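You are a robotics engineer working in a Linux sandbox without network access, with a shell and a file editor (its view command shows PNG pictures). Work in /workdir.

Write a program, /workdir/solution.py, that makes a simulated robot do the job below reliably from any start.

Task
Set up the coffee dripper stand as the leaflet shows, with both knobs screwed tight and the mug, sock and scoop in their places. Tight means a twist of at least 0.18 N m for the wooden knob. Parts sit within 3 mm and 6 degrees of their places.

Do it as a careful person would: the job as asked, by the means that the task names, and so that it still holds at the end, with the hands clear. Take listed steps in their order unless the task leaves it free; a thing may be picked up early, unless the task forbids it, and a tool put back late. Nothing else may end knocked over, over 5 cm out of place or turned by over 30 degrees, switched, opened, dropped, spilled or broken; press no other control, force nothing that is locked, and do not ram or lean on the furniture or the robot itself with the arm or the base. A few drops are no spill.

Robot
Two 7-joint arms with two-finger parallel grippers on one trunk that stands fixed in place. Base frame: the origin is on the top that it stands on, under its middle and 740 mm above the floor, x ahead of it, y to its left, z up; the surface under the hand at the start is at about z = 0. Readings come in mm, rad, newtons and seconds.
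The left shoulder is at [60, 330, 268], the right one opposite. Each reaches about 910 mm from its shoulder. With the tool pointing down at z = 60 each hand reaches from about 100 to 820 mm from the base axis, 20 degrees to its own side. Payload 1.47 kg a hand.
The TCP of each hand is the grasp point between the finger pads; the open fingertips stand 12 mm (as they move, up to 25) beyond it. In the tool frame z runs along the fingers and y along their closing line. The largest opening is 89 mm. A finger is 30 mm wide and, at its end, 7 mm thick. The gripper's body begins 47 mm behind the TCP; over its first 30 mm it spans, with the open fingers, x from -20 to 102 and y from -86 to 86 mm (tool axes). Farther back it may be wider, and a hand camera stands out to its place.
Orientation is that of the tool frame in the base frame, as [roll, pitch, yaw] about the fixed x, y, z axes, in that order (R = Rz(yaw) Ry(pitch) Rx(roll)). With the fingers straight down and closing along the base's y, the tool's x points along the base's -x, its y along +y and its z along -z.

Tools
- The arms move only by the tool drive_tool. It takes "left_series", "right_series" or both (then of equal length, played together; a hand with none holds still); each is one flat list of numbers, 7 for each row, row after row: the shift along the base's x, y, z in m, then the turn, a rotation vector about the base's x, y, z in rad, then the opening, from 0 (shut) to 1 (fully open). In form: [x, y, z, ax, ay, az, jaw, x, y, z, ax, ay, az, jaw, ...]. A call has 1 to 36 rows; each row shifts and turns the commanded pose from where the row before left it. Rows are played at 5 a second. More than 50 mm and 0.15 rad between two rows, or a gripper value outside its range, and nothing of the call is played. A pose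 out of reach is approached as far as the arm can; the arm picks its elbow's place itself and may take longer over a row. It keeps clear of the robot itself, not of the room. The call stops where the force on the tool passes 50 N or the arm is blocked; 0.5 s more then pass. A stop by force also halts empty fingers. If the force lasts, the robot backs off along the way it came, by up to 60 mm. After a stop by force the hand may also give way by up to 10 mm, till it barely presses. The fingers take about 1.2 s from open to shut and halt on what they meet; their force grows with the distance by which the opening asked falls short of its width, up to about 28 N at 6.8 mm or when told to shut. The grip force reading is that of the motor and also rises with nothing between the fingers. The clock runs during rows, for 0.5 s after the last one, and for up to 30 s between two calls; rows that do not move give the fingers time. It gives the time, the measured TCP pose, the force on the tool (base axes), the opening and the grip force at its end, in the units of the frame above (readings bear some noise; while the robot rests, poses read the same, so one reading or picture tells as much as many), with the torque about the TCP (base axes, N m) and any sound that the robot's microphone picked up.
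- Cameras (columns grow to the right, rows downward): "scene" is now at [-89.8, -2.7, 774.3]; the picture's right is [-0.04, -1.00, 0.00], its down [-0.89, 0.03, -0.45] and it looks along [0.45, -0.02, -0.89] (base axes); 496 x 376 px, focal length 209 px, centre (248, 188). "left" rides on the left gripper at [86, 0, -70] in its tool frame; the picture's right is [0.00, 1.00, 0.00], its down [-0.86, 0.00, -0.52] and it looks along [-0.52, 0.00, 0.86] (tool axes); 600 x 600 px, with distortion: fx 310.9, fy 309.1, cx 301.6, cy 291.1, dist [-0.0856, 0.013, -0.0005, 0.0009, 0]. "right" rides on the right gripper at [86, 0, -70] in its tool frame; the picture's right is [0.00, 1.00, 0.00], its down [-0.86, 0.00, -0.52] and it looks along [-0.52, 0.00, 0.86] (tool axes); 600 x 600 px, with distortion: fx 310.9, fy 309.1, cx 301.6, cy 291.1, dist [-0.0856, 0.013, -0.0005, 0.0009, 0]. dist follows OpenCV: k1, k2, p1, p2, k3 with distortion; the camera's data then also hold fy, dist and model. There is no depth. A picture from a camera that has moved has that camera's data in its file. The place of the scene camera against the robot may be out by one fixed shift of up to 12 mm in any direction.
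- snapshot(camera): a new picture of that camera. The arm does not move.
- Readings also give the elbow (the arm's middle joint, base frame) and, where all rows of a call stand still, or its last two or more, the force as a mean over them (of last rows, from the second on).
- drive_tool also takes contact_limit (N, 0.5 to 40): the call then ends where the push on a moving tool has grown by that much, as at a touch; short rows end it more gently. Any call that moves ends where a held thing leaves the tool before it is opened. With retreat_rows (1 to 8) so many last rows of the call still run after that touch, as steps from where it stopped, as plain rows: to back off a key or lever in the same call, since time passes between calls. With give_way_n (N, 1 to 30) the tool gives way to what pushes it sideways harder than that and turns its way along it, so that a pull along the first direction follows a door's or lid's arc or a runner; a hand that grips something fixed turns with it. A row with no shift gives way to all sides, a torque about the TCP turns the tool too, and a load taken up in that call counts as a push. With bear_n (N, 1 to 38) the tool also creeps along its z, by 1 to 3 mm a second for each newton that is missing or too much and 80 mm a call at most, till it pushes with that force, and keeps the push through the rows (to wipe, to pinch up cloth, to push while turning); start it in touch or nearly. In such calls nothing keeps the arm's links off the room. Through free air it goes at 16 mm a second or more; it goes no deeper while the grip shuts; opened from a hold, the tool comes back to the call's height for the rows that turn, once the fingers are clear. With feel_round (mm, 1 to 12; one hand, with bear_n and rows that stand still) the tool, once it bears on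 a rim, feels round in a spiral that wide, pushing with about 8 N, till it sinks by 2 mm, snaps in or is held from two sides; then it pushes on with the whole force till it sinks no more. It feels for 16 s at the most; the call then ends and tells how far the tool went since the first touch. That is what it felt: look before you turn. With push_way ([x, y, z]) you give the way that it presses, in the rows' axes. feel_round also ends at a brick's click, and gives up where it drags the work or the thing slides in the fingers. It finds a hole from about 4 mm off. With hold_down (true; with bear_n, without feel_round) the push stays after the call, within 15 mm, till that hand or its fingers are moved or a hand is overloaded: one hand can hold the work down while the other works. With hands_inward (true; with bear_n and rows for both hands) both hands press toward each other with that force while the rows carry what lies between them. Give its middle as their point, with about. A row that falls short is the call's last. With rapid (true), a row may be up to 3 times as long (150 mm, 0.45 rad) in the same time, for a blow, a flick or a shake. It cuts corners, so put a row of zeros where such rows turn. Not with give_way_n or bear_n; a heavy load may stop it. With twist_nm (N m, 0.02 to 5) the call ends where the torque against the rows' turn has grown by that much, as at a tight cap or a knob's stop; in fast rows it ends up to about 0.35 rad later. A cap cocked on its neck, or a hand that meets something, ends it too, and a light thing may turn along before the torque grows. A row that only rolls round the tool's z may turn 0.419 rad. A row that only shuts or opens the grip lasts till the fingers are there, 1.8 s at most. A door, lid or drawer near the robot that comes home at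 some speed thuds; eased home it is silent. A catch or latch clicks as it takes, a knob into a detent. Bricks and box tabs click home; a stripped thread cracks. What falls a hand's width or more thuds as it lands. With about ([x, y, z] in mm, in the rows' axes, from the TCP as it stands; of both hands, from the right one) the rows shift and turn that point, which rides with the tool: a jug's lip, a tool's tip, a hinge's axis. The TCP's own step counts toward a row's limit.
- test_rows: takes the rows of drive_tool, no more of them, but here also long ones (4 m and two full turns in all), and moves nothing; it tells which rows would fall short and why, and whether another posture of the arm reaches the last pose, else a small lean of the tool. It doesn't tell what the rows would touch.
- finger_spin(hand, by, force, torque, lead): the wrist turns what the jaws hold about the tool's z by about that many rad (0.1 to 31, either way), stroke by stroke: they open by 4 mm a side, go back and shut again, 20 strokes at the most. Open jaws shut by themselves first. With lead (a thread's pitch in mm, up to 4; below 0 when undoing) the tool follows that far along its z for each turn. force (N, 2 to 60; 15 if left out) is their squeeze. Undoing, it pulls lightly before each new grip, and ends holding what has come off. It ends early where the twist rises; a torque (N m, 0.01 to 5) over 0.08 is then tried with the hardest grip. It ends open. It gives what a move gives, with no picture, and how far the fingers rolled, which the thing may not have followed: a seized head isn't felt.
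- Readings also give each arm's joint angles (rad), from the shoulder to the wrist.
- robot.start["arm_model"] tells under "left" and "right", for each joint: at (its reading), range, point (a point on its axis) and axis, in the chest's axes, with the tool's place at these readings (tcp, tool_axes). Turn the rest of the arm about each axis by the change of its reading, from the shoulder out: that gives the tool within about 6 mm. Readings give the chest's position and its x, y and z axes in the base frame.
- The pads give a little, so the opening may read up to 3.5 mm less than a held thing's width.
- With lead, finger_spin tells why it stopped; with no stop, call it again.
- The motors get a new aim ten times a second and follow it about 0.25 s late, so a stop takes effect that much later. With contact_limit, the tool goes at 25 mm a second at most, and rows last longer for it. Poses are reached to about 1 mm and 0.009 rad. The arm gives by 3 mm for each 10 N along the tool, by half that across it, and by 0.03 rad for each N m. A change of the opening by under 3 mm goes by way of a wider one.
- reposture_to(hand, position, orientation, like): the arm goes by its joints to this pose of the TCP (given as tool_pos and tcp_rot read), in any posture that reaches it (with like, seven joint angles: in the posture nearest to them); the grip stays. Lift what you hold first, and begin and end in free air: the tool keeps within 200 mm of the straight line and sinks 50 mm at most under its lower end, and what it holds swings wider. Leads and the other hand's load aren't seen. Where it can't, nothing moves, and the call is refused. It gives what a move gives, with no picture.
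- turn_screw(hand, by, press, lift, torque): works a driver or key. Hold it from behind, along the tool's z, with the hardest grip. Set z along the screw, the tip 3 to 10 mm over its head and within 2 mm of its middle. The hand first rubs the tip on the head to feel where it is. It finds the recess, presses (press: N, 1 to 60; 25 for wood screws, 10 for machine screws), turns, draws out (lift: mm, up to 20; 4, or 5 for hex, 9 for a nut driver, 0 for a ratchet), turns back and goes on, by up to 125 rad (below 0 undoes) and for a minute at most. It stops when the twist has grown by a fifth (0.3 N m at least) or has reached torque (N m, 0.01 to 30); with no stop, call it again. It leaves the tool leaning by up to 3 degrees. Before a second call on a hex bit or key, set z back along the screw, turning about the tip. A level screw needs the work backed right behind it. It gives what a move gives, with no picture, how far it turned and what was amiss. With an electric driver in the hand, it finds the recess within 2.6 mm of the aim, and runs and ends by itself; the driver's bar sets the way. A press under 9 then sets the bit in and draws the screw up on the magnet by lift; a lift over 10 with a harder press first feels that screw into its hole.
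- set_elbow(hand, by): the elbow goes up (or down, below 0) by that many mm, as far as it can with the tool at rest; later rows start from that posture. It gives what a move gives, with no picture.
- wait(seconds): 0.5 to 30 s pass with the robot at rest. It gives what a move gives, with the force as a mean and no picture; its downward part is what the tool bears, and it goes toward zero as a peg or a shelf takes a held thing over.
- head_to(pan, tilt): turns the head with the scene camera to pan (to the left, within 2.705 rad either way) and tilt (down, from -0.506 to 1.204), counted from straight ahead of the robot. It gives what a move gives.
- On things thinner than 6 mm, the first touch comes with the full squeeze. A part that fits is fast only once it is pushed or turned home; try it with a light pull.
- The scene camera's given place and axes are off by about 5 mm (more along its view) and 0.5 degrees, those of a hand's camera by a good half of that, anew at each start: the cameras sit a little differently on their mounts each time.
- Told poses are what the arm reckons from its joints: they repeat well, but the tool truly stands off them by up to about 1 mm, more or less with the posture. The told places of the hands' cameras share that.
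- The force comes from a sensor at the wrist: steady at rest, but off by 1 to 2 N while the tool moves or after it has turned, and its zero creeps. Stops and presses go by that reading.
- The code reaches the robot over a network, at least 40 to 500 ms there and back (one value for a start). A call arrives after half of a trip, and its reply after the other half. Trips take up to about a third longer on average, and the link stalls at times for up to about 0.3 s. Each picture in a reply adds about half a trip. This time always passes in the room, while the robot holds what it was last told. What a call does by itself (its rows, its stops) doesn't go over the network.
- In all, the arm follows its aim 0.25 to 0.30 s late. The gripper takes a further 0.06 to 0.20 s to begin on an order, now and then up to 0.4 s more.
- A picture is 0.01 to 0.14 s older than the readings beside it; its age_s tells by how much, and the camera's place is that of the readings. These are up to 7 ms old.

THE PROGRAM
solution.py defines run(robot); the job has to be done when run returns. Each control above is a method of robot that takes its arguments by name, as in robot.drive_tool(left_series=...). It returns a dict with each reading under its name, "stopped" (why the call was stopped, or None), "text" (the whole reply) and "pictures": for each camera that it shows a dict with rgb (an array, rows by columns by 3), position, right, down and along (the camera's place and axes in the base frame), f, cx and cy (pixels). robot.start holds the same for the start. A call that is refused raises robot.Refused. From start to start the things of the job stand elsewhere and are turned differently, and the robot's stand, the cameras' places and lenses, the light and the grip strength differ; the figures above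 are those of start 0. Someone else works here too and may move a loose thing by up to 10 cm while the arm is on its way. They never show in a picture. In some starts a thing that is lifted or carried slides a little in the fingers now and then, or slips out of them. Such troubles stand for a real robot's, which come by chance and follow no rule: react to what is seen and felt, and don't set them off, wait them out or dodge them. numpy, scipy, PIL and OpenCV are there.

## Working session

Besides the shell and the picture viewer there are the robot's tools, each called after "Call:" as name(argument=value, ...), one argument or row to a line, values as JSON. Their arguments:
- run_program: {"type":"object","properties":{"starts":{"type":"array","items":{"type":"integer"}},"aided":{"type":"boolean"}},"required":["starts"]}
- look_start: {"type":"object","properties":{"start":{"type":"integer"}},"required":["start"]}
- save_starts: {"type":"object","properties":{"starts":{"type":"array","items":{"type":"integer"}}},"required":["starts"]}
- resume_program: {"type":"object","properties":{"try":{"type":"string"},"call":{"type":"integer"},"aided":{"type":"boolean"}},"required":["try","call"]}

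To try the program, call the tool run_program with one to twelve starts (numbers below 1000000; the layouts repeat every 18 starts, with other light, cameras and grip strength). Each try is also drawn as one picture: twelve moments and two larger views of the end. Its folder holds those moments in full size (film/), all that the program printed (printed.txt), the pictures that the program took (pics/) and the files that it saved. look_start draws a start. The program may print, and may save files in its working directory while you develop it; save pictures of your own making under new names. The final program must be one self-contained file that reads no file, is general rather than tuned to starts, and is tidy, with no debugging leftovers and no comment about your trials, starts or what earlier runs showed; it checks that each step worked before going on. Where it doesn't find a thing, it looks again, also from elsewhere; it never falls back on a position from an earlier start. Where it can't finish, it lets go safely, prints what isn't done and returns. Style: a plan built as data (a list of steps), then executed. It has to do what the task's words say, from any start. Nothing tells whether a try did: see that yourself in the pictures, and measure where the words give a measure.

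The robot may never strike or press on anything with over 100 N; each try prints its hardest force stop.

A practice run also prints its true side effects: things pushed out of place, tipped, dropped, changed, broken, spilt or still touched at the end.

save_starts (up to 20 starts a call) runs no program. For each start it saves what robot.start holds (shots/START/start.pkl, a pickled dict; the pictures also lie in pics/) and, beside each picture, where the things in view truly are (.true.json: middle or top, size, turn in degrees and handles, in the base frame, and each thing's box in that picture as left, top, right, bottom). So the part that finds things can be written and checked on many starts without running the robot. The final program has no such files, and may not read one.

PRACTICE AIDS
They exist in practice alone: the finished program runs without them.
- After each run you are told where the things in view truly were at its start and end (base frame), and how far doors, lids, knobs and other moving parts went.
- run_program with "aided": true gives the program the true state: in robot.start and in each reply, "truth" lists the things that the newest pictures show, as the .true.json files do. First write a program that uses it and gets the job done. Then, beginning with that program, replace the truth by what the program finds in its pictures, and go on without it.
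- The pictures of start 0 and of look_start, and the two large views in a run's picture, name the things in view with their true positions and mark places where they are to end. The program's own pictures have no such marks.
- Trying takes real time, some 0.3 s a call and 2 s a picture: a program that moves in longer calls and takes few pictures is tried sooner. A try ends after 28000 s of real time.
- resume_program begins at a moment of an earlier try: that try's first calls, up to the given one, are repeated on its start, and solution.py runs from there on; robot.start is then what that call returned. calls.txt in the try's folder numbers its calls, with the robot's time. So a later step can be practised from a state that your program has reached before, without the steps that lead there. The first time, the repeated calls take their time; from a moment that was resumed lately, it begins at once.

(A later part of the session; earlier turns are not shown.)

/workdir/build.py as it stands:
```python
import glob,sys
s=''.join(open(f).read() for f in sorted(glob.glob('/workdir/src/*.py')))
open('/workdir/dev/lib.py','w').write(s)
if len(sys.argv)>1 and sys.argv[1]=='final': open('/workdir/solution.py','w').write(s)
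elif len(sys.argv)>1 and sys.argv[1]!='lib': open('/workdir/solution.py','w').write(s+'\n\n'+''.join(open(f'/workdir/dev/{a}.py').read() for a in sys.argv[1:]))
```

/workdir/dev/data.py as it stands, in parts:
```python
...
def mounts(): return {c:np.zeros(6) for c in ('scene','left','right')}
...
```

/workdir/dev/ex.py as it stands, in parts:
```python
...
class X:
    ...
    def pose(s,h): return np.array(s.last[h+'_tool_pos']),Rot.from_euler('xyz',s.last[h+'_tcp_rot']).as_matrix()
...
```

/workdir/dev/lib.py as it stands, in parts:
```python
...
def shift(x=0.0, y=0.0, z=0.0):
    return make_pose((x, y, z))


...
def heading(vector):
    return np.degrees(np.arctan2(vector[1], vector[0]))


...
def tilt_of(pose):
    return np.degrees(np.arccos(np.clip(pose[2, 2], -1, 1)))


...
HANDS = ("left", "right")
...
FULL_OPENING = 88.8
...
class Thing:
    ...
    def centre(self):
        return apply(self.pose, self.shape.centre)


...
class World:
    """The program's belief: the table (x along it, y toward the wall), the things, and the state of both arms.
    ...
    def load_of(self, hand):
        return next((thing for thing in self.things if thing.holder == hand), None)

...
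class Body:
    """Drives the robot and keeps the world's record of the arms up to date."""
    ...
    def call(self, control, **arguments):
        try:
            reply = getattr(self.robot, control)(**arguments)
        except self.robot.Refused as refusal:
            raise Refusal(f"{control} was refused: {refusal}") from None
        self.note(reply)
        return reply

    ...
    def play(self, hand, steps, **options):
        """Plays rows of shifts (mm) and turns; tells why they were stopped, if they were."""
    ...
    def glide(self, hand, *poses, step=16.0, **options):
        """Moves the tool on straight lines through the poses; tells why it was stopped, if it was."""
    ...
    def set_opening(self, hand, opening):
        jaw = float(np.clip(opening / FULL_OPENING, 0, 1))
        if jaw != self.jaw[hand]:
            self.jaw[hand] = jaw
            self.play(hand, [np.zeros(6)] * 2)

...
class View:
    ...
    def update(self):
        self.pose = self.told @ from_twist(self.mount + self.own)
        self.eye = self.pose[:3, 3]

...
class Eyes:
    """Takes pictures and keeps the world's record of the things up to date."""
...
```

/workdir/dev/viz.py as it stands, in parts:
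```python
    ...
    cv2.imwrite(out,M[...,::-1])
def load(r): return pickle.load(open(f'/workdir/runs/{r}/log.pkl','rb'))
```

Call:
run_program(
  starts=[6,8],
  aided=true,
)

```text
start 6: the program ran to its end; ended at 656 s after 252 calls; force stops 0; side effects: none; picture: runs/012_start6/film.png
truly, at the start (base frame, mm): dripper base middle [334.0, 93.0, 11.0], turned 41.0 degrees; dripper post middle [288.0, -93.0, 10.0], turned 36.0 degrees; dripper post middle [203.0, -112.0, 10.0], turned 47.0 degrees; dripper top middle [600.0, 346.0, 7.0], turned -139.0 degrees; enamel mug middle [200.0, -222.0, 33.0], turned -142.0 degrees; cotton coffee sock middle [71.0, 97.0, 15.0], turned -123.0 degrees; coffee scoop middle [752.0, 321.0, 9.0], turned -132.0 degrees; wooden knob middle [281.0, 210.0, 13.0], turned -2.0 degrees; wooden knob middle [537.0, 72.0, 13.0], turned -14.0 degrees; scoop block middle [679.0, 283.0, 13.0], turned 45.0 degrees; leaflet middle [330.0, 557.0, 133.0], turned 36.0 degrees
truly, at the end (base frame, mm): dripper base middle [334.0, 92.0, 11.0], turned 41.0 degrees; dripper post middle [279.0, 52.0, 118.0], turned -50.0 degrees; dripper post middle [382.0, 141.0, 118.0], turned 133.0 degrees; dripper top middle [330.0, 96.0, 214.0], turned 42.0 degrees; enamel mug middle [334.0, 85.0, 51.0], turned -77.0 degrees; cotton coffee sock middle [71.0, 97.0, 15.0], turned -123.0 degrees; coffee scoop middle [752.0, 321.0, 9.0], turned -132.0 degrees; wooden knob middle [279.0, 52.0, 237.0], turned 136.0 degrees; wooden knob middle [382.0, 141.0, 239.0], turned 86.0 degrees; clay beaker middle [64.0, -106.0, 46.0], turned 45.0 degrees; scoop block middle [679.0, 283.0, 13.0], turned 45.0 degrees
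rot: [3.128, -0.012, 0.108]
right_force: [0.1, 0.5, -0.2]
right_mean force: [-0.08, 0.64, -0.19]
right_torque: [-0.07, 0.03, 0.01]
right_opening: 88.8
right_gripper_force: 0.0
right_joint angles: [0.602, -0.122, 0.443, 2.084, 0.037, 1.173, 0.92]
right_elbow: [57.0, -304.9, 565.0]
chest position: [-0.0, -0.1, 268.1]
chest axes: [[1.0, 0.0, 0.0], [0.0, 1.0, 0.0], [0.0, 0.0, 1.0]]
head pan, tilt: [2.201, 1.201]
fingers rolled: 3.979
strokes: 5
stopped: the twist at the wrist rose to the torque asked for
## left knob screwed tight True clock 534 cpu 108 pics 44
  leg knob B left final 537.6
   support {'knob B': (0.8, 76), 'base': (1.0, 332), 'post B': (0.89, 292)}
   correction [-1.46 -0.14 -0.28 -0.09 -0.21 -0.51]
   touch stopped in row 4 (left hand): the force on the tool changed by as much as was asked; the commanded pose now lies on the row's line, as far along as the tool got [ 0.76 -0.36  5.58] [0.1, -0.1, 0.1]
   spin the twist at the wrist rose to the torque asked for [381.5, 142.4, 260.6] [0.686, -0.358, -0.134, 2.302, -0.059, 1.187, -2.096] clock: 622.0
left_tool_pos: [381.5, 142.4, 260.6]
left_tcp_rot: [-3.14, 0.01, -2.677]
left_force: [1.7, -3.1, -0.1]
left_mean force: [1.57, -2.66, -0.03]
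left_torque: [0.22, 0.15, 0.3]
left_opening: 88.3
left_gripper_force: 0.1
left_joint angles: [0.686, -0.358, -0.134, 2.302, -0.059, 1.187, -2.096]
left_elbow: [23.2, 370.0, 561.0]
right_tool_pos: [267.6, 100.5, 309.9]
right_tcp_rot: [2.087, 0.66, 2.121]
right_force: [-1.1, 1.6, -0.9]
right_mean force: [-1.02, 1.41, -1.03]
right_torque: [-0.11, -0.09, 0.34]
right_opening: 50.4
right_gripper_force: 1.0
right_joint angles: [0.674, -0.298, 0.768, 2.377, -1.218, 0.948, -0.291]
right_elbow: [-2.2, -332.9, 559.1]
chest position: [-0.0, -0.1, 268.1]
chest axes: [[1.0, 0.0, 0.0], [0.0, 1.0, 0.0], [0.0, 0.0, 1.0]]
head pan, tilt: [2.201, 1.201]
fingers rolled: 4.625
strokes: 3
stopped: the twist at the wrist rose to the torque asked for
## right knob screwed tight True clock 626 cpu 114 pics 49
sock into the top: no way was found to carry the sock
sock into the top: no way was found to carry the sock
sock into the top: no way was found to carry the sock
sock into the top: no way was found to carry the sock
sock into the top: no way was found to carry the sock
sock into the top: no way was found to carry the sock
sock into the top: no way was found to carry the sock
sock into the top: no way was found to carry the sock
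## sock into the top False clock 656 cpu 135 pics 57

start 8: the program ran to its end; ended at 1038 s after 340 calls; force stops 0; side effects: ch scoop is still touched; picture: runs/012_start8/film.png
truly, at the start (base frame, mm): dripper base middle [268.0, 51.0, 11.0], turned 117.0 degrees; dripper post middle [205.0, -87.0, 10.0], turned 54.0 degrees; dripper post middle [139.0, -118.0, 10.0], turned 49.0 degrees; dripper top middle [410.0, 343.0, 7.0], turned 137.0 degrees; enamel mug middle [108.0, -205.0, 33.0], turned 159.0 degrees; cotton coffee sock middle [-37.0, -139.0, 60.0], turned 73.0 degrees; coffee scoop middle [520.0, 403.0, 9.0], turned 13.0 degrees; wooden knob middle [502.0, 195.0, 13.0], turned 53.0 degrees; wooden knob middle [440.0, 167.0, 13.0], turned -81.0 degrees; scoop block middle [608.0, 283.0, 13.0], turned 45.0 degrees; leaflet middle [292.0, 571.0, 133.0], turned 43.0 degrees
truly, at the end (base frame, mm): dripper base middle [268.0, 52.0, 11.0], turned 116.0 degrees; dripper post middle [293.0, -11.0, 118.0], turned 115.0 degrees; dripper post middle [233.0, 110.0, 118.0], turned 114.0 degrees; dripper top middle [263.0, 50.0, 214.0], turned 117.0 degrees; enamel mug middle [275.0, 50.0, 51.0], turned -1.0 degrees; cotton coffee sock middle [289.0, 63.0, 189.0], turned 116.0 degrees; coffee scoop middle [592.0, 389.0, 141.0], turned -51.0 degrees; wooden knob middle [233.0, 110.0, 233.0], turned 141.0 degrees; wooden knob middle [293.0, -11.0, 236.0], turned -168.0 degrees; scoop block middle [608.0, 283.0, 13.0], turned 45.0 degrees; leaflet middle [329.0, 589.0, 133.0], turned 42.0 degrees
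201]
fingers rolled: 15.708
strokes: 6
   spin the twist at the wrist rose to the torque asked for [235.6, 112.1, 253.1] [1.604, -0.845, -0.56, 2.546, -0.389, 1.36, -1.312] clock: 838.8
left_tool_pos: [235.6, 112.1, 253.1]
left_tcp_rot: [-3.133, -0.03, -2.602]
left_force: [0.4, -0.2, -0.3]
left_mean force: [0.37, -0.45, -0.33]
left_torque: [0.03, 0.08, -0.01]
left_opening: 42.0
left_gripper_force: 0.0
left_joint angles: [1.604, -0.845, -0.56, 2.546, -0.389, 1.36, -1.312]
left_elbow: [94.0, 519.2, 496.0]
right_tool_pos: [284.8, 11.6, 327.0]
right_tcp_rot: [3.138, 1.079, -1.051]
right_force: [0.6, 0.8, -1.6]
right_mean force: [0.54, 0.75, -1.57]
right_torque: [0.11, 0.17, 0.19]
right_opening: 88.8
right_gripper_force: 0.1
right_joint angles: [0.333, -0.319, 0.112, 2.365, 1.126, 1.433, 1.103]
right_elbow: [18.0, -338.0, 563.0]
chest position: [0.0, -0.0, 268.1]
chest axes: [[1.0, 0.0, 0.0], [0.0, 1.0, 0.0], [0.0, 0.0, 1.0]]
head pan, tilt: [2.201, 1.201]
fingers rolled: 4.695
strokes: 4
stopped: the twist at the wrist rose to the torque asked for
## right knob screwed tight True clock 842 cpu 114 pics 46
  leg sock left final 846.8
   support {'sock': (0.78, 608), 'base': (0.99, 255), 'top': (0.66, 537)}
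   correction [ 3.39  3.14 -0.92  0.88  0.16 -1.48]
   touch stopped in row 23 (left hand): the force on the tool changed by as much as was asked; the commanded pose now lies on the row's line, as far along as the tool got [ 0.01 -0.44  0.82] [-0.4, 0.0, 0.1]
## sock into the top True clock 913 cpu 125 pics 51
  leg scoop left via 916.1
   support {'scoop': (0.89, 172), 'base': (0.92, 387)}
   correction [ 2.47 -0.23 -0.29  2.52  0.63  2.18]
   touch stopped in row 7 (left hand): the force on the tool changed by as much as was asked; the commanded pose now lies on the row's line, as far along as the tool got [0.53 0.63 1.49] [-0.2, 0.0, 1.2]
  leg scoop left via 978.1
scoop into its hole: there is no free way for the arm
  leg scoop left via 1013.8
scoop into its hole: there is no free way for the arm
  leg scoop left via 1013.8
scoop into its hole: there is no free way for the arm
  leg scoop left via 1013.8
scoop into its hole: there is no free way for the arm
  leg scoop left via 1013.8
scoop into its hole: there is no free way for the arm
  leg scoop left via 1013.8
scoop into its hole: there is no free way for the arm
  leg scoop left via 1013.8
scoop into its hole: there is no free way for the arm
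## scoop into its hole False clock 1014 cpu 160 pics 58
```

```bash
cd /workdir; for s in 6 8; do echo "=== $s"; grep -v -E '^(left_|right_|chest|head pan|clock:)' runs/012_start$s/printed.txt | cut -c1-230 | sed 's/the force on the tool changed by as much as was asked; the commanded pose now lies on the row.s line, as far along as the tool got/TOUCH/' ; done; ls -la --time-style=full-iso runs/012_start6 runs/012_start8
```

```text
=== 6
## room clock 11 cpu 8 pics 7
## survey clock 28 cpu 41 pics 10
## cal clock 83 cpu 47 pics 16
   leaflet (array([360.3, 563.2, 131.8]), np.float64(36.2), np.float64(0.0))
   base (array([334. ,  91.6,  11.7]), np.float64(41.1), np.float64(0.1))
   top (array([604.8, 350.6,   7. ]), np.float64(41.1), np.float64(0.0))
   post A (array([287.2, -95.4,  10.2]), np.float64(-32.5), np.float64(90.0))
   post B (array([ 202.2, -113.4,   10.1]), np.float64(79.5), np.float64(90.0))
   mug (array([ 204.7, -220.8,   33. ]), np.float64(-143.9), np.float64(0.0))
   beaker (array([  66.3, -102.9,   46. ]), np.float64(0.4), np.float64(0.0))
   sock (array([78. , 41.6, 16.5]), np.float64(-39.9), np.float64(72.7))
   block (array([684.6, 286.2,  13. ]), np.float64(44.7), np.float64(0.0))
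   scoop (array([754.9, 323.2,  12.4]), np.float64(-131.3), np.float64(85.4))
   knob A (array([281. , 209.6,  12.2]), np.float64(-5.0), np.float64(0.0))
   knob B (array([537.4,  70.5,  12.4]), np.float64(-4.9), np.float64(0.0))
  leg mug left final 88.5
   support {'mug': (0.81, 480), 'base': (0.78, 952)}
   correction [-1.25  2.26 -2.28 -0.11 -0.57  2.75]
   touch stopped in row 4 (left hand): TOUCH [0.05 0.24 0.68] [-0.3, 0.3, 1.0]
## mug into the recess True clock 126 cpu 52 pics 21
  leg post A left final 129.8
   support {'post A': (0.92, 580), 'base': (0.63, 513)}
   correction [-0.07 -0.62 -1.34 -0.43 -0.47  0.52]
   touch stopped in row 6 (left hand): TOUCH [-0.43 -0.18 -0.06] [-0.2, 0.4, 0.7]
   pressed [-0.43 -0.98 -0.46] int angles: [-0.567, 0.264, 0.813, 2.485, 1.129, 1.127, 1.407]
left joints allow a turn about the tool's z of: [2.618, -3.142]
## left post into its socket True clock 188 cpu 57 pics 26
  leg post B left final 191.3
   support {'post B': (0.9, 536), 'base': (0.68, 455)}
   correction [-0.33  1.61 -1.16 -0.28  0.27 -1.23]
   touch stopped in row 6 (left hand): TOUCH [ 0.73 -0.81  1.36] [0.8, -1.1, 0.9]
   pressed [ 0.83 -0.61  1.26] gles: [1.037, 0.278, -0.632, 2.428, 1.77, 1.185, 1.407]
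left joints allow a turn about the tool's z of: [1.396, -6.109]
## right post into its socket True clock 247 cpu 63 pics 31
  leg top left final 250.3
top over the studs: the fingers did not close on the top as they should
  leg top left final 270.9
   support {'top': (0.71, 621), 'base': (0.99, 464), 'post A': (0.94, 241), 'post B': (0.96, 160)}
   correction [ 1.18 -3.58 -0.93 -0.12 -0.12 -2.13]
   touch stopped in row 8 (left hand): TOUCH [0.22 0.18 0.53] [0.3, 0.3, -1.0]
## top over the studs True clock 335 cpu 88 pics 39
  leg knob A right final 339.2
   support {'knob A': (0.95, 57), 'base': (0.95, 128), 'post A': (0.94, 254)}
   correction [-0.93 -0.3  -0.99  0.37 -0.77  1.14]
   touch stopped in row 4 (right hand): TOUCH [-0.37  0.4   6.19] [0.3, 0.6, 0.4]
   spin None [277.0, 50.2, 255.0] [0.84, -0.126, 0.208, 2.098, 0.017, 1.166, 0.843] clock: 465.4
fingers rolled: 12.968
strokes: 8
   spin the twist at the wrist rose to the torque asked for [276.2, 53.8, 255.0] [0.602, -0.122, 0.443, 2.084, 0.037, 1.173, 0.92] clock: 530.4
fingers rolled: 3.979
strokes: 5
stopped: the twist at the wrist rose to the torque asked for
## left knob screwed tight True clock 534 cpu 108 pics 44
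  leg knob B left final 537.6
   support {'knob B': (0.8, 76), 'base': (1.0, 332), 'post B': (0.89, 292)}
   correction [-1.46 -0.14 -0.28 -0.09 -0.21 -0.51]
   touch stopped in row 4 (left hand): TOUCH [ 0.76 -0.36  5.58] [0.1, -0.1, 0.1]
   spin the twist at the wrist rose to the torque asked for [381.5, 142.4, 260.6] [0.686, -0.358, -0.134, 2.302, -0.059, 1.187, -2.096] clock: 622.0
fingers rolled: 4.625
strokes: 3
stopped: the twist at the wrist rose to the torque asked for
## right knob screwed tight True clock 626 cpu 114 pics 49
sock into the top: no way was found to carry the sock
sock into the top: no way was found to carry the sock
sock into the top: no way was found to carry the sock
sock into the top: no way was found to carry the sock
sock into the top: no way was found to carry the sock
sock into the top: no way was found to carry the sock
sock into the top: no way was found to carry the sock
sock into the top: no way was found to carry the sock
## sock into the top False clock 656 cpu 135 pics 57
=== 8
## room clock 13 cpu 9 pics 7
## survey clock 32 cpu 52 pics 10
## cal clock 108 cpu 70 pics 16
   leaflet (array([303.5, 566.1, 131.8]), np.float64(43.9), np.float64(0.0))
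   base (array([267.1,  52.5,  11.1]), np.float64(117.2), np.float64(0.2))
   top (array([412. , 348.8,   6.8]), np.float64(-43.1), np.float64(0.0))
   post A (array([204.1, -86.5,   9.6]), np.float64(-134.4), np.float64(90.0))
   post B (array([ 138.4, -118.1,    9.8]), np.float64(-46.1), np.float64(90.0))
   mug (array([ 107.7, -203.4,   33. ]), np.float64(157.6), np.float64(0.0))
   beaker (array([ -65.2, -127.1,   46. ]), np.float64(2.7), np.float64(0.0))
   sock (array([ -38.3, -136. ,   59.9]), np.float64(72.5), np.float64(1.0))
   block (array([610.5, 288.6,  12.9]), np.float64(45.1), np.float64(0.0))
   scoop (array([522. , 409.4,   7.9]), np.float64(12.8), np.float64(87.3))
   knob A (array([439.2, 169. ,  12.2]), np.float64(4.3), np.float64(0.0))
   knob B (array([501.9, 196.7,  12.3]), np.float64(8.7), np.float64(0.0))
  leg mug left final 115.1
   support {'mug': (0.72, 471), 'base': (0.91, 830)}
   correction [ 1.87 -1.52  1.05  0.4   0.1   1.38]
   touch stopped in row 4 (left hand): TOUCH [0.13 0.32 0.25] [0.0, 1.0, 0.8]
## mug into the recess True clock 186 cpu 81 pics 21
  leg post A left final 196.1
   support {'post A': (0.89, 569), 'base': (0.64, 422)}
   correction [-0.56 -0.79  0.12 -0.53 -0.15 -0.6 ]
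   touch stopped in row 6 (left hand): TOUCH [ 0.76 -0.11 -0.52] [0.0, 0.0, 1.2]
   pressed [ 0.66 -0.51 -1.02] _joint angles: [-0.007, 0.33, 0.079, 2.307, 0.995, 1.375, 2.18]
left joints allow a turn about the tool's z of: [1.396, -5.934]
## left post into its socket True clock 252 cpu 87 pics 26
  leg post B left final 255.1
   support {'post B': (0.9, 602), 'base': (0.9, 578)}
   correction [ 2.11 -2.29 -0.16  0.14  0.12 -0.75]
   touch stopped in row 6 (left hand): TOUCH [-0.11  0.19  0.86] [-0.1, -0.6, 1.3]
   pressed [0.39 0.19 0.76] ngles: [0.939, -0.36, 0.407, 2.714, -0.747, 0.339, -1.822]
left joints allow a turn about the tool's z of: [4.712, -2.793]
## right post into its socket True clock 324 cpu 96 pics 31
  leg top left final 327.2
   support {'top': (0.62, 696), 'base': (0.99, 372), 'post A': (0.98, 166), 'post B': (0.92, 192)}
   correction [-0.43 -0.46 -1.93 -0.4  -0.07  0.95]
   touch stopped in row 8 (left hand): TOUCH [-0.07 -0.04  0.63] [0.0, -0.3, 0.5]
## top over the studs True clock 382 cpu 102 pics 36
  leg knob A left final 384.4
   support {'knob A': (0.37, 70), 'base': (1.0, 358), 'post A': (0.95, 258)}
   correction [ 0.29  0.63  1.48  0.12 -2.68  0.21]
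   touch stopped in row 4 (left hand): TOUCH [-0.29 -0.73  5.82] [-0.1, 0.1, 0.6]
   spin None [295.9, -10.7, 257.8] [0.675, -0.234, 0.284, 2.197, 0.031, 1.141, -2.665] clock: 493.9
fingers rolled: 11.362
strokes: 6
   spin None [295.1, -10.2, 257.8] [0.771, -0.232, 0.192, 2.201, 0.017, 1.14, -2.719] clock: 561.2
fingers rolled: 11.1
strokes: 7
   spin the grip shut on nothing [295.6, -13.0, 274.3] [0.433, -0.326, 0.508, 2.222, 0.106, 1.108, 0.295] clock: 609.2
fingers rolled: 0.0
strokes: 0
stopped: the grip shut on nothing
   spin the jaws are shut, and hold nothing [295.6, -13.1, 274.3] [0.433, -0.326, 0.508, 2.222, 0.106, 1.108, 0.295] clock: 611.5
fingers rolled: 0.0
strokes: 0
stopped: the jaws are shut, and hold nothing
   spin the jaws are shut, and hold nothing [295.6, -13.1, 274.3] [0.433, -0.326, 0.508, 2.222, 0.106, 1.108, 0.295] clock: 613.9
fingers rolled: 0.0
strokes: 0
stopped: the jaws are shut, and hold nothing
## left knob screwed tight True clock 618 cpu 109 pics 41
  leg knob B left final 625.6
   support {'knob B': (0.67, 49), 'base': (1.0, 241), 'post B': (0.94, 195)}
   correction [ 3.19  3.41 -0.09 -1.39  0.55 -0.07]
   touch stopped in row 4 (left hand): TOUCH [-0.19  0.69  5.69] [0.3, -0.1, 0.4]
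   spin None [233.1, 111.1, 255.1] [2.382, -1.454, -0.813, 2.466, -0.873, 1.885, -3.06] clock: 738.4
the left upper arm leant on something, up to 29 N
fingers rolled: 17.977
strokes: 7
   spin None [235.1, 111.9, 253.6] [2.395, -1.478, -0.819, 2.463, -0.883, 1.902, -3.06] clock: 802.2
the left upper arm leant on something, up to 19 N
fingers rolled: 15.708
strokes: 6
   spin the twist at the wrist rose to the torque asked for [235.6, 112.1, 253.1] [1.604, -0.845, -0.56, 2.546, -0.389, 1.36, -1.312] clock: 838.8
fingers rolled: 4.695
strokes: 4
stopped: the twist at the wrist rose to the torque asked for
## right knob screwed tight True clock 842 cpu 114 pics 46
  leg sock left final 846.8
   support {'sock': (0.78, 608), 'base': (0.99, 255), 'top': (0.66, 537)}
   correction [ 3.39  3.14 -0.92  0.88  0.16 -1.48]
   touch stopped in row 23 (left hand): TOUCH [ 0.01 -0.44  0.82] [-0.4, 0.0, 0.1]
## sock into the top True clock 913 cpu 125 pics 51
  leg scoop left via 916.1
   support {'scoop': (0.89, 172), 'base': (0.92, 387)}
   correction [ 2.47 -0.23 -0.29  2.52  0.63  2.18]
   touch stopped in row 7 (left hand): TOUCH [0.53 0.63 1.49] [-0.2, 0.0, 1.2]
  leg scoop left via 978.1
scoop into its hole: there is no free way for the arm
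  leg scoop left via 1013.8
scoop into its hole: there is no free way for the arm
  leg scoop left via 1013.8
scoop into its hole: there is no free way for the arm
  leg scoop left via 1013.8
scoop into its hole: there is no free way for the arm
  leg scoop left via 1013.8
scoop into its hole: there is no free way for the arm
  leg scoop left via 1013.8
scoop into its hole: there is no free way for the arm
  leg scoop left via 1013.8
scoop into its hole: there is no free way for the arm
## scoop into its hole False clock 1014 cpu 160 pics 58
runs/012_start6:
total 59216
drwxr-xr-x  4 agent agent     4096 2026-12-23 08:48:36.322448077 +0000 .
drwxr-xr-x 34 agent agent     4096 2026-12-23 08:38:13.954476027 +0000 ..
-rw-r--r--  1 agent agent     5714 1970-01-01 00:00:00.000000000 +0000 calls.txt
drwxr-xr-x  2 agent agent     4096 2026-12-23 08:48:36.290448079 +0000 film
-rw-r--r--  1 agent agent  1345472 1970-01-01 00:00:00.000000000 +0000 film.png
-rw-r--r--  1 agent agent 59149972 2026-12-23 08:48:18.078448896 +0000 log.pkl
drwxr-xr-x  2 agent agent     4096 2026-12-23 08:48:16.500270004 +0000 pics
-rw-r--r--  1 agent agent     7682 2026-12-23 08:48:18.018448899 +0000 printed.txt
-rw-r--r--  1 agent agent    99700 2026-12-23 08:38:11.976905449 +0000 solution.py

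runs/012_start8:
total 60452
drwxr-xr-x  4 agent agent     4096 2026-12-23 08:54:04.478433340 +0000 .
drwxr-xr-x 34 agent agent     4096 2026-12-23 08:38:13.954476027 +0000 ..
-rw-r--r--  1 agent agent     7480 1970-01-01 00:00:00.000000000 +0000 calls.txt
drwxr-xr-x  2 agent agent     4096 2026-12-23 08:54:04.422433343 +0000 film
-rw-r--r--  1 agent agent  1508386 1970-01-01 00:00:00.000000000 +0000 film.png
-rw-r--r--  1 agent agent 60243910 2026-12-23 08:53:28.926434937 +0000 log.pkl
drwxr-xr-x  2 agent agent     4096 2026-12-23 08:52:38.124151690 +0000 pics
-rw-r--r--  1 agent agent    13170 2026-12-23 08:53:28.866434939 +0000 printed.txt
-rw-r--r--  1 agent agent    99700 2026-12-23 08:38:13.959318588 +0000 solution.py
```

View /workdir/runs/012_start8/film.png

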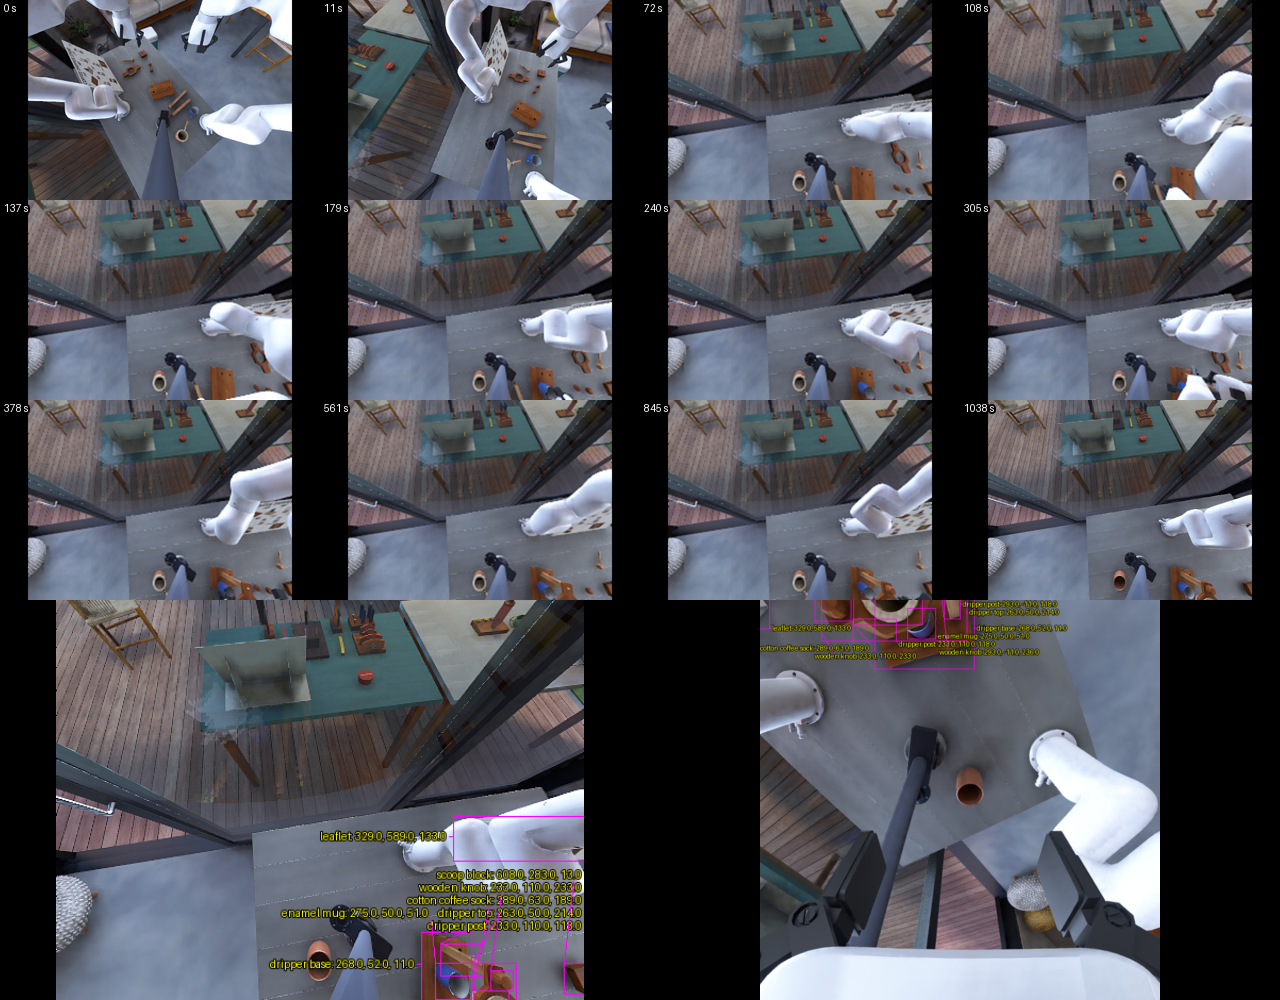

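```bash
cd /workdir; awk 'NR>=150 && NR<=215' runs/012_start6/calls.txt | paste - - - - | cut -c1-200; cat > dev/t.py <<'EOF'
from data import *
L=load('012_start8')
for t in L[-1]['truth']+L[50]['truth']:
    if 'knob' in t['name'] or 'post' in t['name']: print(t)
print(L[50]['state']['text'][-700:])
EOF
cd dev; python3 t.py
```

```text
150 282.6 s drive_tool	151 284.9 s drive_tool	152 286.6 s drive_tool	153 287.8 s drive_tool
154 291.0 s reposture_to	155 292.2 s reposture_to	156 292.3 s snapshot	157 312.3 s reposture_to
158 314.6 s reposture_to	159 317.1 s reposture_to	160 318.7 s reposture_to	161 319.9 s reposture_to
162 321.4 s reposture_to	163 321.5 s snapshot	164 324.9 s reposture_to	165 326.6 s reposture_to
166 326.7 s snapshot	167 328.9 s drive_tool	168 331.3 s drive_tool	169 333.0 s drive_tool
170 334.8 s drive_tool	171 337.8 s reposture_to	172 339.2 s reposture_to	173 339.3 s snapshot
174 342.1 s drive_tool	175 345.2 s reposture_to	176 347.7 s reposture_to	177 349.7 s reposture_to
178 351.0 s reposture_to	179 352.1 s reposture_to	180 352.2 s snapshot	181 353.2 s drive_tool
182 354.5 s drive_tool	183 356.8 s drive_tool	184 358.6 s drive_tool	185 359.9 s drive_tool
186 361.2 s reposture_to	187 362.6 s reposture_to	188 363.9 s reposture_to	189 365.3 s reposture_to
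190 365.4 s snapshot	191 368.2 s reposture_to	192 368.3 s snapshot	193 385.1 s reposture_to
194 387.5 s reposture_to	195 387.6 s snapshot	196 389.4 s drive_tool	197 390.6 s drive_tool
198 391.9 s drive_tool	199 393.1 s drive_tool	200 394.4 s drive_tool	201 395.8 s drive_tool
202 465.4 s finger_spin	203 530.4 s finger_spin	204 532.1 s drive_tool	205 533.9 s drive_tool
206 537.6 s reposture_to	207 537.7 s snapshot	208 539.4 s drive_tool	209 541.1 s reposture_to
210 543.8 s reposture_to	211 546.5 s reposture_to	212 546.6 s snapshot	213 547.6 s drive_tool
214 548.9 s drive_tool	215 551.1 s drive_tool		
{'name': 'dripper post', 'centre': [293.0, -11.0, 118.0], 'size': [20.0, 20.0, 222.0], 'yaw': 115.0, 'tilt': 0, 'foot_top_z': [7.0, 229.0]}
{'name': 'dripper post', 'centre': [233.0, 110.0, 118.0], 'size': [20.0, 20.0, 222.0], 'yaw': 115.0, 'tilt': 0, 'foot_top_z': [7.0, 229.0]}
{'name': 'wooden knob', 'centre': [233.0, 110.0, 233.0], 'size': [28.0, 28.0, 25.0], 'yaw': 141.0, 'tilt': 0, 'foot_top_z': [221.0, 246.0]}
{'name': 'wooden knob', 'centre': [293.0, -11.0, 236.0], 'size': [28.0, 28.0, 25.0], 'yaw': -168.0, 'tilt': 0, 'foot_top_z': [224.0, 249.0]}
{'name': 'dripper post', 'centre': [293.0, -12.0, 118.0], 'size': [20.0, 20.0, 222.0], 'yaw': 116.0, 'tilt': 0, 'foot_top_z': [7.0, 229.0]}
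{'name': 'dripper post', 'centre': [233.0, 110.0, 118.0], 'size': [20.0, 20.0, 222.0], 'yaw': 115.0, 'tilt': 0, 'foot_top_z': [7.0, 229.0]}
{'name': 'wooden knob', 'centre': [232.0, 110.0, 234.0], 'size': [28.0, 28.0, 25.0], 'yaw': 141.0, 'tilt': 0, 'foot_top_z': [221.0, 246.0]}
{'name': 'wooden knob', 'centre': [293.0, -11.0, 236.0], 'size': [28.0, 28.0, 25.0], 'yaw': -168.0, 'tilt': 0, 'foot_top_z': [224.0, 249.0]}
taken
```

```bash
cd /workdir; cat > dev/logged.py <<'EOF'
import pickle, time, traceback, sys
np.set_printoptions(precision=2, suppress=True, linewidth=170)
LOG, BELIEF, CALLS = [], {}, [0]
def belief(body):
    w = body.world
    return dict(table=w.table, mounts={k: v.copy() for k, v in EYES[0].mounts.items()} if EYES else None, jaw=dict(body.jaw),
                things={t.name: (t.pose, t.holder, t.in_tool, t.seat) for t in w.things})
EYES = []
_eyes_init = Eyes.__init__
def _init(self, body): _eyes_init(self, body); EYES[:] = [self]
Eyes.__init__ = _init
_call = Body.call
def _counted(self, control, **arguments):
    f, names = sys._getframe(1), []
    while f and len(names) < 12: names.append(f.f_code.co_name); f = f.f_back
    BELIEF[CALLS[0]] = dict(belief(self), next=(control, arguments), stack=names, state={k: v for k, v in self.readings.items() if k not in ("pictures", "arm_model", "truth")})
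    CALLS[0] += 1
    reply = _call(self, control, **arguments)
    for line in reply["text"].split("\n"):
        if any(word in line for word in ("leant", "sound", "heard", "thud", "left the")): print("   !!", CALLS[0], control, line[:150])
    if control == "snapshot":
        camera = arguments["camera"]
        pic = dict(reply["pictures"][camera]); pic["rgb"] = cv2.imencode(".png", np.asarray(pic["rgb"]))[1]
        LOG.append(dict(BELIEF[CALLS[0] - 1], call=CALLS[0], cam=camera, pic=pic, truth=reply.get("truth"), tag=''))
    return reply
Body.call = _counted
def save_log(): pickle.dump(LOG, open('log.pkl', 'wb')); pickle.dump(BELIEF, open('belief.pkl', 'wb'))
def show(w):
    print('  ', '; '.join('%s %s' % (t.name, None if t.pose is None else '%s %.0f %.0f' % (t.centre.round(), heading(t.pose[:3, 0]), tilt_of(t.pose))) for t in w.things))
def restore(robot, b, call=0):
    w = World(); w.table = b['table']; CALLS[0] = call
    for t in w.things: t.pose, t.holder, t.in_tool, t.seat = b['things'][t.name]
    robot.start = {**b['state'], **robot.start}
    body = Body(robot, w); eyes = Eyes(body); eyes.mounts.update(b['mounts'])
    body.jaw = b.get('jaw') or {h: 0.0 if w.load_of(h) else w.opening[h] / FULL_OPENING for h in HANDS}
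    return w, body, eyes
EOF
python3 - <<'EOF'
import re
p='/workdir/dev/viz.py'; s=open(p).read()
s=s.replace("def load(r): return pickle.load(open(f'/workdir/runs/{r}/log.pkl','rb'))","""def load(r):
    L=pickle.load(open(f'/workdir/runs/{r}/log.pkl','rb'))
    for l in L:
        if np.ndim(l['pic']['rgb'])<3: l['pic']['rgb']=cv2.imdecode(l['pic']['rgb'],cv2.IMREAD_COLOR)
    return L
def beliefs(r): return pickle.load(open(f'/workdir/runs/{r}/belief.pkl','rb'))""")
open(p,'w').write(s)
EOF
cat > dev/r_screw.py <<'EOF'
def run(robot):
    L = pickle.load(open('/workdir/runs/012_start6/log.pkl', 'rb'))
    b = [l for l in L if l['state']['clock'] < 395][-1]
    w, body, eyes = restore(robot, b, 201); hand = 'right'
    def rd(tag, st=None):
        r = body.readings
        print(tag, 't%.0f' % r['clock'], np.array(r[hand + '_tool_pos']), 'yaw %.2f' % r[hand + '_tcp_rot'][2], 'F', r[hand + '_force'], 'T', r[hand + '_torque'], 'o', r[hand + '_opening'], np.array(r[hand + '_joint angles']), 'STOP' if st else '')
    def knob(tag):
        t = body.call('snapshot', camera='left')['truth']
        print(tag, [(x['name'][-4:], x['centre'], x['yaw'], x['tilt']) for x in t if ('knob' in x['name'] and x['centre'][2] > 100) or 'base' in x['name'] or 'top' in x['name']])
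    try:
        rd('start')
        body.glide('left', w.tool['left'] @ shift(z=-110)); knob('k')
        home = w.tool[hand]; q7 = w.joints[hand][6]
        def roll(a, rate=0.4, lead=0.0, **o):
            n = int(abs(a) / rate) + 1
            return body.play(hand, [np.r_[0, 0, -lead * a / n / 6.283, 0, 0, -a / n]] * n, **o)
        roll(-2.0); rd('back'); knob('k')
        for k in range(12):
            st = roll(4.0, lead=1.0, twist_nm=0.08); rd('turn%d' % k, st)
            if st: print(st); break
            body.set_opening(hand, 38); roll(-4.0); rd('  open'); body.set_opening(hand, 0); rd('  shut')
            if k in (0, 1, 4): knob('k')
        knob('k'); body.set_opening(hand, 38); rd('open'); knob('k')
        print('CALL', CALLS[0])
    except Exception:
        traceback.print_exc()
    save_log()
EOF
python3 build.py logged r_screw
```

```text
(no output)
```

Call:
resume_program(
  try="012_start6",
  call=201,
  aided=true,
)

```text
start 6: the program ran to its end; ended at 500 s after 51 calls; force stops 0; side effects: none; picture: runs/013_start6/film.png
truly, at the start (base frame, mm): dripper base middle [334.0, 93.0, 11.0], turned 41.0 degrees; dripper post middle [288.0, -93.0, 10.0], turned 36.0 degrees; dripper post middle [203.0, -112.0, 10.0], turned 47.0 degrees; dripper top middle [600.0, 346.0, 7.0], turned -139.0 degrees; enamel mug middle [200.0, -222.0, 33.0], turned -142.0 degrees; cotton coffee sock middle [71.0, 97.0, 15.0], turned -123.0 degrees; coffee scoop middle [752.0, 321.0, 9.0], turned -132.0 degrees; wooden knob middle [281.0, 210.0, 13.0], turned -2.0 degrees; wooden knob middle [537.0, 72.0, 13.0], turned -14.0 degrees; scoop block middle [679.0, 283.0, 13.0], turned 45.0 degrees; leaflet middle [330.0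, 557.0, 133.0], turned 36.0 degrees
truly, at the end (base frame, mm): dripper base middle [335.0, 92.0, 11.0], turned 42.0 degrees; dripper post middle [281.0, 51.0, 118.0], turned -50.0 degrees; dripper post middle [382.0, 141.0, 118.0], turned 132.0 degrees; dripper top middle [332.0, 96.0, 214.0], turned 42.0 degrees; enamel mug middle [334.0, 85.0, 51.0], turned -77.0 degrees; cotton coffee sock middle [71.0, 97.0, 15.0], turned -123.0 degrees; wooden knob middle [281.0, 51.0, 233.0], turned 40.0 degrees; clay beaker middle [64.0, -106.0, 46.0], turned 45.0 degrees
456 [277.1  49.3 250.3] yaw 0.97 F [0.5, -0.2, -0.1] T [0.03, 0.06, 0.01] o 38.4 [-0.14 -0.3   1.09  2.11  0.28  1.18 -0.14] 
  shut t458 [276.9  49.5 251.5] yaw 0.97 F [0.6, -0.1, 0.0] T [0.01, 0.08, 0.0] o 28.1 [-0.13 -0.3   1.09  2.11  0.28  1.18 -0.14] 
turn6 t462 [276.9  49.6 250.7] yaw -2.76 F [-0.1, -3.0, 1.6] T [0.35, -0.02, 0.04] o 28.1 [-0.69 -1.05  1.2   2.02  0.95  1.65  3.06] 
  open t466 [276.9  49.9 249.6] yaw 0.99 F [0.2, 0.2, 0.3] T [-0.02, 0.03, -0.01] o 37.9 [-0.15 -0.31  1.1   2.11  0.29  1.18 -0.17] 
  shut t467 [276.9  50.  249.7] yaw 0.99 F [-0.1, 0.0, 0.5] T [-0.01, -0.03, 0.0] o 27.6 [-0.15 -0.31  1.1   2.11  0.29  1.18 -0.17] 
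turn7 t472 [276.3  50.1 249.1] yaw -2.75 F [-0.4, -2.5, -2.0] T [0.38, -0.05, 0.03] o 27.6 [-0.69 -1.05  1.2   2.03  0.96  1.64  3.06] 
  open t476 [277.   49.9 248.8] yaw 0.99 F [0.1, -0.2, 0.0] T [0.03, 0.01, 0.0] o 37.7 [-0.15 -0.31  1.1   2.11  0.29  1.18 -0.17] 
  shut t478 [277.   49.9 248.8] yaw 0.99 F [0.2, 0.0, 0.2] T [0.0, 0.01, 0.0] o 27.1 [-0.15 -0.31  1.1   2.11  0.29  1.18 -0.17] 
turn8 t481 [277.5  50.2 248.4] yaw -2.74 F [-0.2, -3.1, 0.5] T [0.36, -0.03, 0.04] o 27.1 [-0.69 -1.04  1.21  2.03  0.95  1.63  3.05] 
  open t486 [277.3  49.8 247.2] yaw 1.01 F [0.3, -0.1, 0.0] T [-0.01, 0.05, 0.0] o 37.9 [-0.14 -0.3   1.1   2.12  0.28  1.17 -0.19] 
  shut t487 [277.3  49.7 247.2] yaw 1.01 F [0.1, -0.4, 0.1] T [0.04, 0.0, 0.0] o 26.9 [-0.14 -0.3   1.1   2.12  0.28  1.17 -0.19] 
turn9 t491 [277.   50.4 246.8] yaw -2.75 F [-0.2, -2.3, -2.3] T [0.27, -0.08, 0.04] o 26.9 [-0.69 -1.05  1.21  2.03  0.96  1.63  3.06] 
  open t495 [276.5  50.  246.3] yaw 1.02 F [0.2, 0.1, -0.5] T [-0.02, 0.03, 0.0] o 37.9 [-0.13 -0.29  1.08  2.12  0.27  1.16 -0.19] 
  shut t497 [276.6  50.  246.5] yaw 1.02 F [0.3, 0.1, -0.2] T [-0.02, 0.01, 0.0] o 27.6 [-0.13 -0.29  1.08  2.12  0.27  1.16 -0.19] 
turn10 t498 [276.9  50.4 246.3] yaw 0.22 F [0.3, 0.0, 1.1] T [-0.12, -0.09, -0.13] o 27.6 [-0.3  -0.41  1.21  2.1   0.4   1.21  0.51] STOP
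stopped in row 4 (right hand): the torque grew by the amount asked; the commanded pose is now the measured one
k [('base', [335.0, 92.0, 11.0], 42.0, 0), (' top', [326.0, 100.0, 214.0], 46.0, 0), ('knob', [279.0, 51.0, 234.0], 44.0, 0)]
open t500 [277.   50.3 246.3] yaw 0.23 F [0.1, 0.5, 0.3] T [-0.05, 0.01, 0.0] o 38.4 [-0.3  -0.4   1.21  2.1   0.39  1.21  0.5 ] 
k [('base', [335.0, 92.0, 11.0], 42.0, 0), (' top', [332.0, 96.0, 214.0], 42.0, 0), ('knob', [281.0, 51.0, 233.0], 40.0, 0)]
CALL 252
```

```bash
cd /workdir; ls runs | tail -2; cat runs/013*/printed.txt | cut -c1-220 | head -40
```

```text
012_start8
013_start6
start t396 [276.9  50.1 257.1] yaw 0.74 F [0.3, 0.6, 0.4] T [0.0, -0.02, 0.01] o 27.6 [ 2.17 -0.27 -1.02  2.09 -0.26  1.19  0.52] 
k [('base', [334.0, 92.0, 11.0], 41.0, 0), (' top', [331.0, 97.0, 214.0], 41.0, 0), ('knob', [278.0, 52.0, 240.0], 49.0, 0)]
back t398 [277.1  50.  257. ] yaw 0.91 F [0.2, -0.2, 0.1] T [0.01, 0.02, -0.26] o 28.1 [ 2.19 -0.28 -1.04  2.09 -0.27  1.19  0.36] 
k [('base', [334.0, 92.0, 11.0], 41.0, 0), (' top', [331.0, 97.0, 214.0], 40.0, 0), ('knob', [279.0, 52.0, 240.0], 56.0, 0)]
turn0 t403 [278.   49.9 256.6] yaw -2.75 F [-0.1, -2.9, 1.6] T [0.33, -0.08, 0.03] o 28.1 [-0.7  -1.04  1.19  2.01  0.95  1.66  3.05] 
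  open t408 [276.9  49.6 255.9] yaw 0.93 F [0.2, 0.3, 0.1] T [-0.05, 0.03, -0.01] o 37.9 [-0.14 -0.31  1.09  2.1   0.29  1.2  -0.11] 
  shut t409 [276.9  49.7 256. ] yaw 0.92 F [0.0, 0.0, 0.4] T [-0.02, -0.02, 0.0] o 27.6 [-0.14 -0.31  1.09  2.1   0.29  1.2  -0.11] 
k [('base', [334.0, 92.0, 11.0], 41.0, 0), (' top', [331.0, 96.0, 214.0], 41.0, 0), ('knob', [278.0, 52.0, 239.0], -152.0, 0)]
turn1 t413 [277.3  49.5 255.2] yaw -2.75 F [-0.4, -2.6, -2.4] T [0.46, 0.01, 0.03] o 27.6 [-0.69 -1.04  1.19  2.02  0.95  1.65  3.06] 
  open t417 [277.2  49.2 254.7] yaw 0.93 F [-0.2, 0.2, -0.1] T [-0.03, -0.03, 0.0] o 37.9 [-0.14 -0.31  1.09  2.1   0.29  1.19 -0.12] 
  shut t419 [277.1  49.2 254.7] yaw 0.93 F [0.1, 0.1, -0.2] T [-0.02, 0.01, -0.01] o 27.6 [-0.14 -0.31  1.09  2.1   0.29  1.19 -0.12] 
k [('base', [334.0, 92.0, 11.0], 41.0, 0), (' top', [331.0, 96.0, 214.0], 41.0, 0), ('knob', [278.0, 51.0, 238.0], -1.0, 0)]
turn2 t423 [277.1  50.  254.4] yaw -2.75 F [0.1, -2.7, -1.8] T [0.45, -0.11, 0.03] o 27.6 [-0.69 -1.03  1.2   2.01  0.94  1.65  3.06] 
  open t427 [277.   49.9 253.8] yaw 0.94 F [-0.3, 0.1, 0.2] T [-0.02, -0.05, 0.0] o 37.7 [-0.15 -0.31  1.09  2.1   0.29  1.19 -0.12] 
  shut t429 [277.1  49.7 253.7] yaw 0.94 F [-0.2, 0.0, 0.3] T [-0.01, -0.04, 0.0] o 28.1 [-0.15 -0.31  1.09  2.1   0.29  1.19 -0.12] 
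turn3 t433 [277.   49.6 253.4] yaw -2.75 F [-0.3, -2.7, -2.1] T [0.49, 0.04, 0.04] o 28.1 [-0.69 -1.04  1.2   2.02  0.95  1.64  3.06] 
  open t437 [276.7  50.4 252.6] yaw 0.95 F [0.1, 0.0, 0.1] T [0.01, 0.02, 0.0] o 37.9 [-0.16 -0.31  1.1   2.1   0.29  1.19 -0.14] 
  shut t439 [277.1  50.1 252.8] yaw 0.95 F [0.5, -0.5, 0.5] T [0.06, 0.05, 0.0] o 27.6 [-0.16 -0.31  1.1   2.1   0.29  1.19 -0.14] 
turn4 t442 [276.7  49.9 252.3] yaw -2.75 F [0.1, -2.4, -1.8] T [0.35, -0.04, 0.03] o 27.6 [-0.69 -1.03  1.2   2.02  0.94  1.64  3.06] 
  open t446 [277.1  49.6 251.4] yaw 0.96 F [-0.1, 0.2, 0.1] T [-0.03, -0.02, 0.0] o 38.4 [-0.15 -0.31  1.1   2.11  0.29  1.18 -0.14] 
  shut t448 [276.9  49.7 252.5] yaw 0.96 F [-0.6, 0.1, 0.2] T [-0.04, -0.09, 0.0] o 27.6 [-0.15 -0.31  1.1   2.1   0.29  1.19 -0.14] 
k [('base', [334.0, 92.0, 11.0], 41.0, 0), (' top', [330.0, 95.0, 214.0], 41.0, 0), ('knob', [278.0, 51.0, 237.0], 86.0, 0)]
turn5 t452 [277.3  49.7 251.5] yaw -2.76 F [0.4, -2.9, 1.1] T [0.44, 0.04, 0.04] o 27.6 [-0.69 -1.04  1.2   2.02  0.94  1.64  3.07] 
  open t456 [277.1  49.3 250.3] yaw 0.97 F [0.5, -0.2, -0.1] T [0.03, 0.06, 0.01] o 38.4 [-0.14 -0.3   1.09  2.11  0.28  1.18 -0.14] 
  shut t458 [276.9  49.5 251.5] yaw 0.97 F [0.6, -0.1, 0.0] T [0.01, 0.08, 0.0] o 28.1 [-0.13 -0.3   1.09  2.11  0.28  1.18 -0.14] 
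turn6 t462 [276.9  49.6 250.7] yaw -2.76 F [-0.1, -3.0, 1.6] T [0.35, -0.02, 0.04] o 28.1 [-0.69 -1.05  1.2   2.02  0.95  1.65  3.06] 
  open t466 [276.9  49.9 249.6] yaw 0.99 F [0.2, 0.2, 0.3] T [-0.02, 0.03, -0.01] o 37.9 [-0.15 -0.31  1.1   2.11  0.29  1.18 -0.17] 
  shut t467 [276.9  50.  249.7] yaw 0.99 F [-0.1, 0.0, 0.5] T [-0.01, -0.03, 0.0] o 27.6 [-0.15 -0.31  1.1   2.11  0.29  1.18 -0.17] 
turn7 t472 [276.3  50.1 249.1] yaw -2.75 F [-0.4, -2.5, -2.0] T [0.38, -0.05, 0.03] o 27.6 [-0.69 -1.05  1.2   2.03  0.96  1.64  3.06] 
  open t476 [277.   49.9 248.8] yaw 0.99 F [0.1, -0.2, 0.0] T [0.03, 0.01, 0.0] o 37.7 [-0.15 -0.31  1.1   2.11  0.29  1.18 -0.17] 
  shut t478 [277.   49.9 248.8] yaw 0.99 F [0.2, 0.0, 0.2] T [0.0, 0.01, 0.0] o 27.1 [-0.15 -0.31  1.1   2.11  0.29  1.18 -0.17] 
turn8 t481 [277.5  50.2 248.4] yaw -2.74 F [-0.2, -3.1, 0.5] T [0.36, -0.03, 0.04] o 27.1 [-0.69 -1.04  1.21  2.03  0.95  1.63  3.05] 
  open t486 [277.3  49.8 247.2] yaw 1.01 F [0.3, -0.1, 0.0] T [-0.01, 0.05, 0.0] o 37.9 [-0.14 -0.3   1.1   2.12  0.28  1.17 -0.19] 
  shut t487 [277.3  49.7 247.2] yaw 1.01 F [0.1, -0.4, 0.1] T [0.04, 0.0, 0.0] o 26.9 [-0.14 -0.3   1.1   2.12  0.28  1.17 -0.19] 
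turn9 t491 [277.   50.4 246.8] yaw -2.75 F [-0.2, -2.3, -2.3] T [0.27, -0.08, 0.04] o 26.9 [-0.69 -1.05  1.21  2.03  0.96  1.63  3.06] 
  open t495 [276.5  50.  246.3] yaw 1.02 F [0.2, 0.1, -0.5] T [-0.02, 0.03, 0.0] o 37.9 [-0.13 -0.29  1.08  2.12  0.27  1.16 -0.19] 
  shut t497 [276.6  50.  246.5] yaw 1.02 F [0.3, 0.1, -0.2] T [-0.02, 0.01, 0.0] o 27.6 [-0.13 -0.29  1.08  2.12  0.27  1.16 -0.19] 
turn10 t498 [276.9  50.4 246.3] yaw 0.22 F [0.3, 0.0, 1.1] T [-0.12, -0.09, -0.13] o 27.6 [-0.3  -0.41  1.21  2.1   0.4   1.21  0.51] STOP
stopped in row 4 (right hand): the torque grew by the amount asked; the commanded pose is now the measured one
k [('base', [335.0, 92.0, 11.0], 42.0, 0), (' top', [326.0, 100.0, 214.0], 46.0, 0), ('knob', [279.0, 51.0, 234.0], 44.0, 0)]
```

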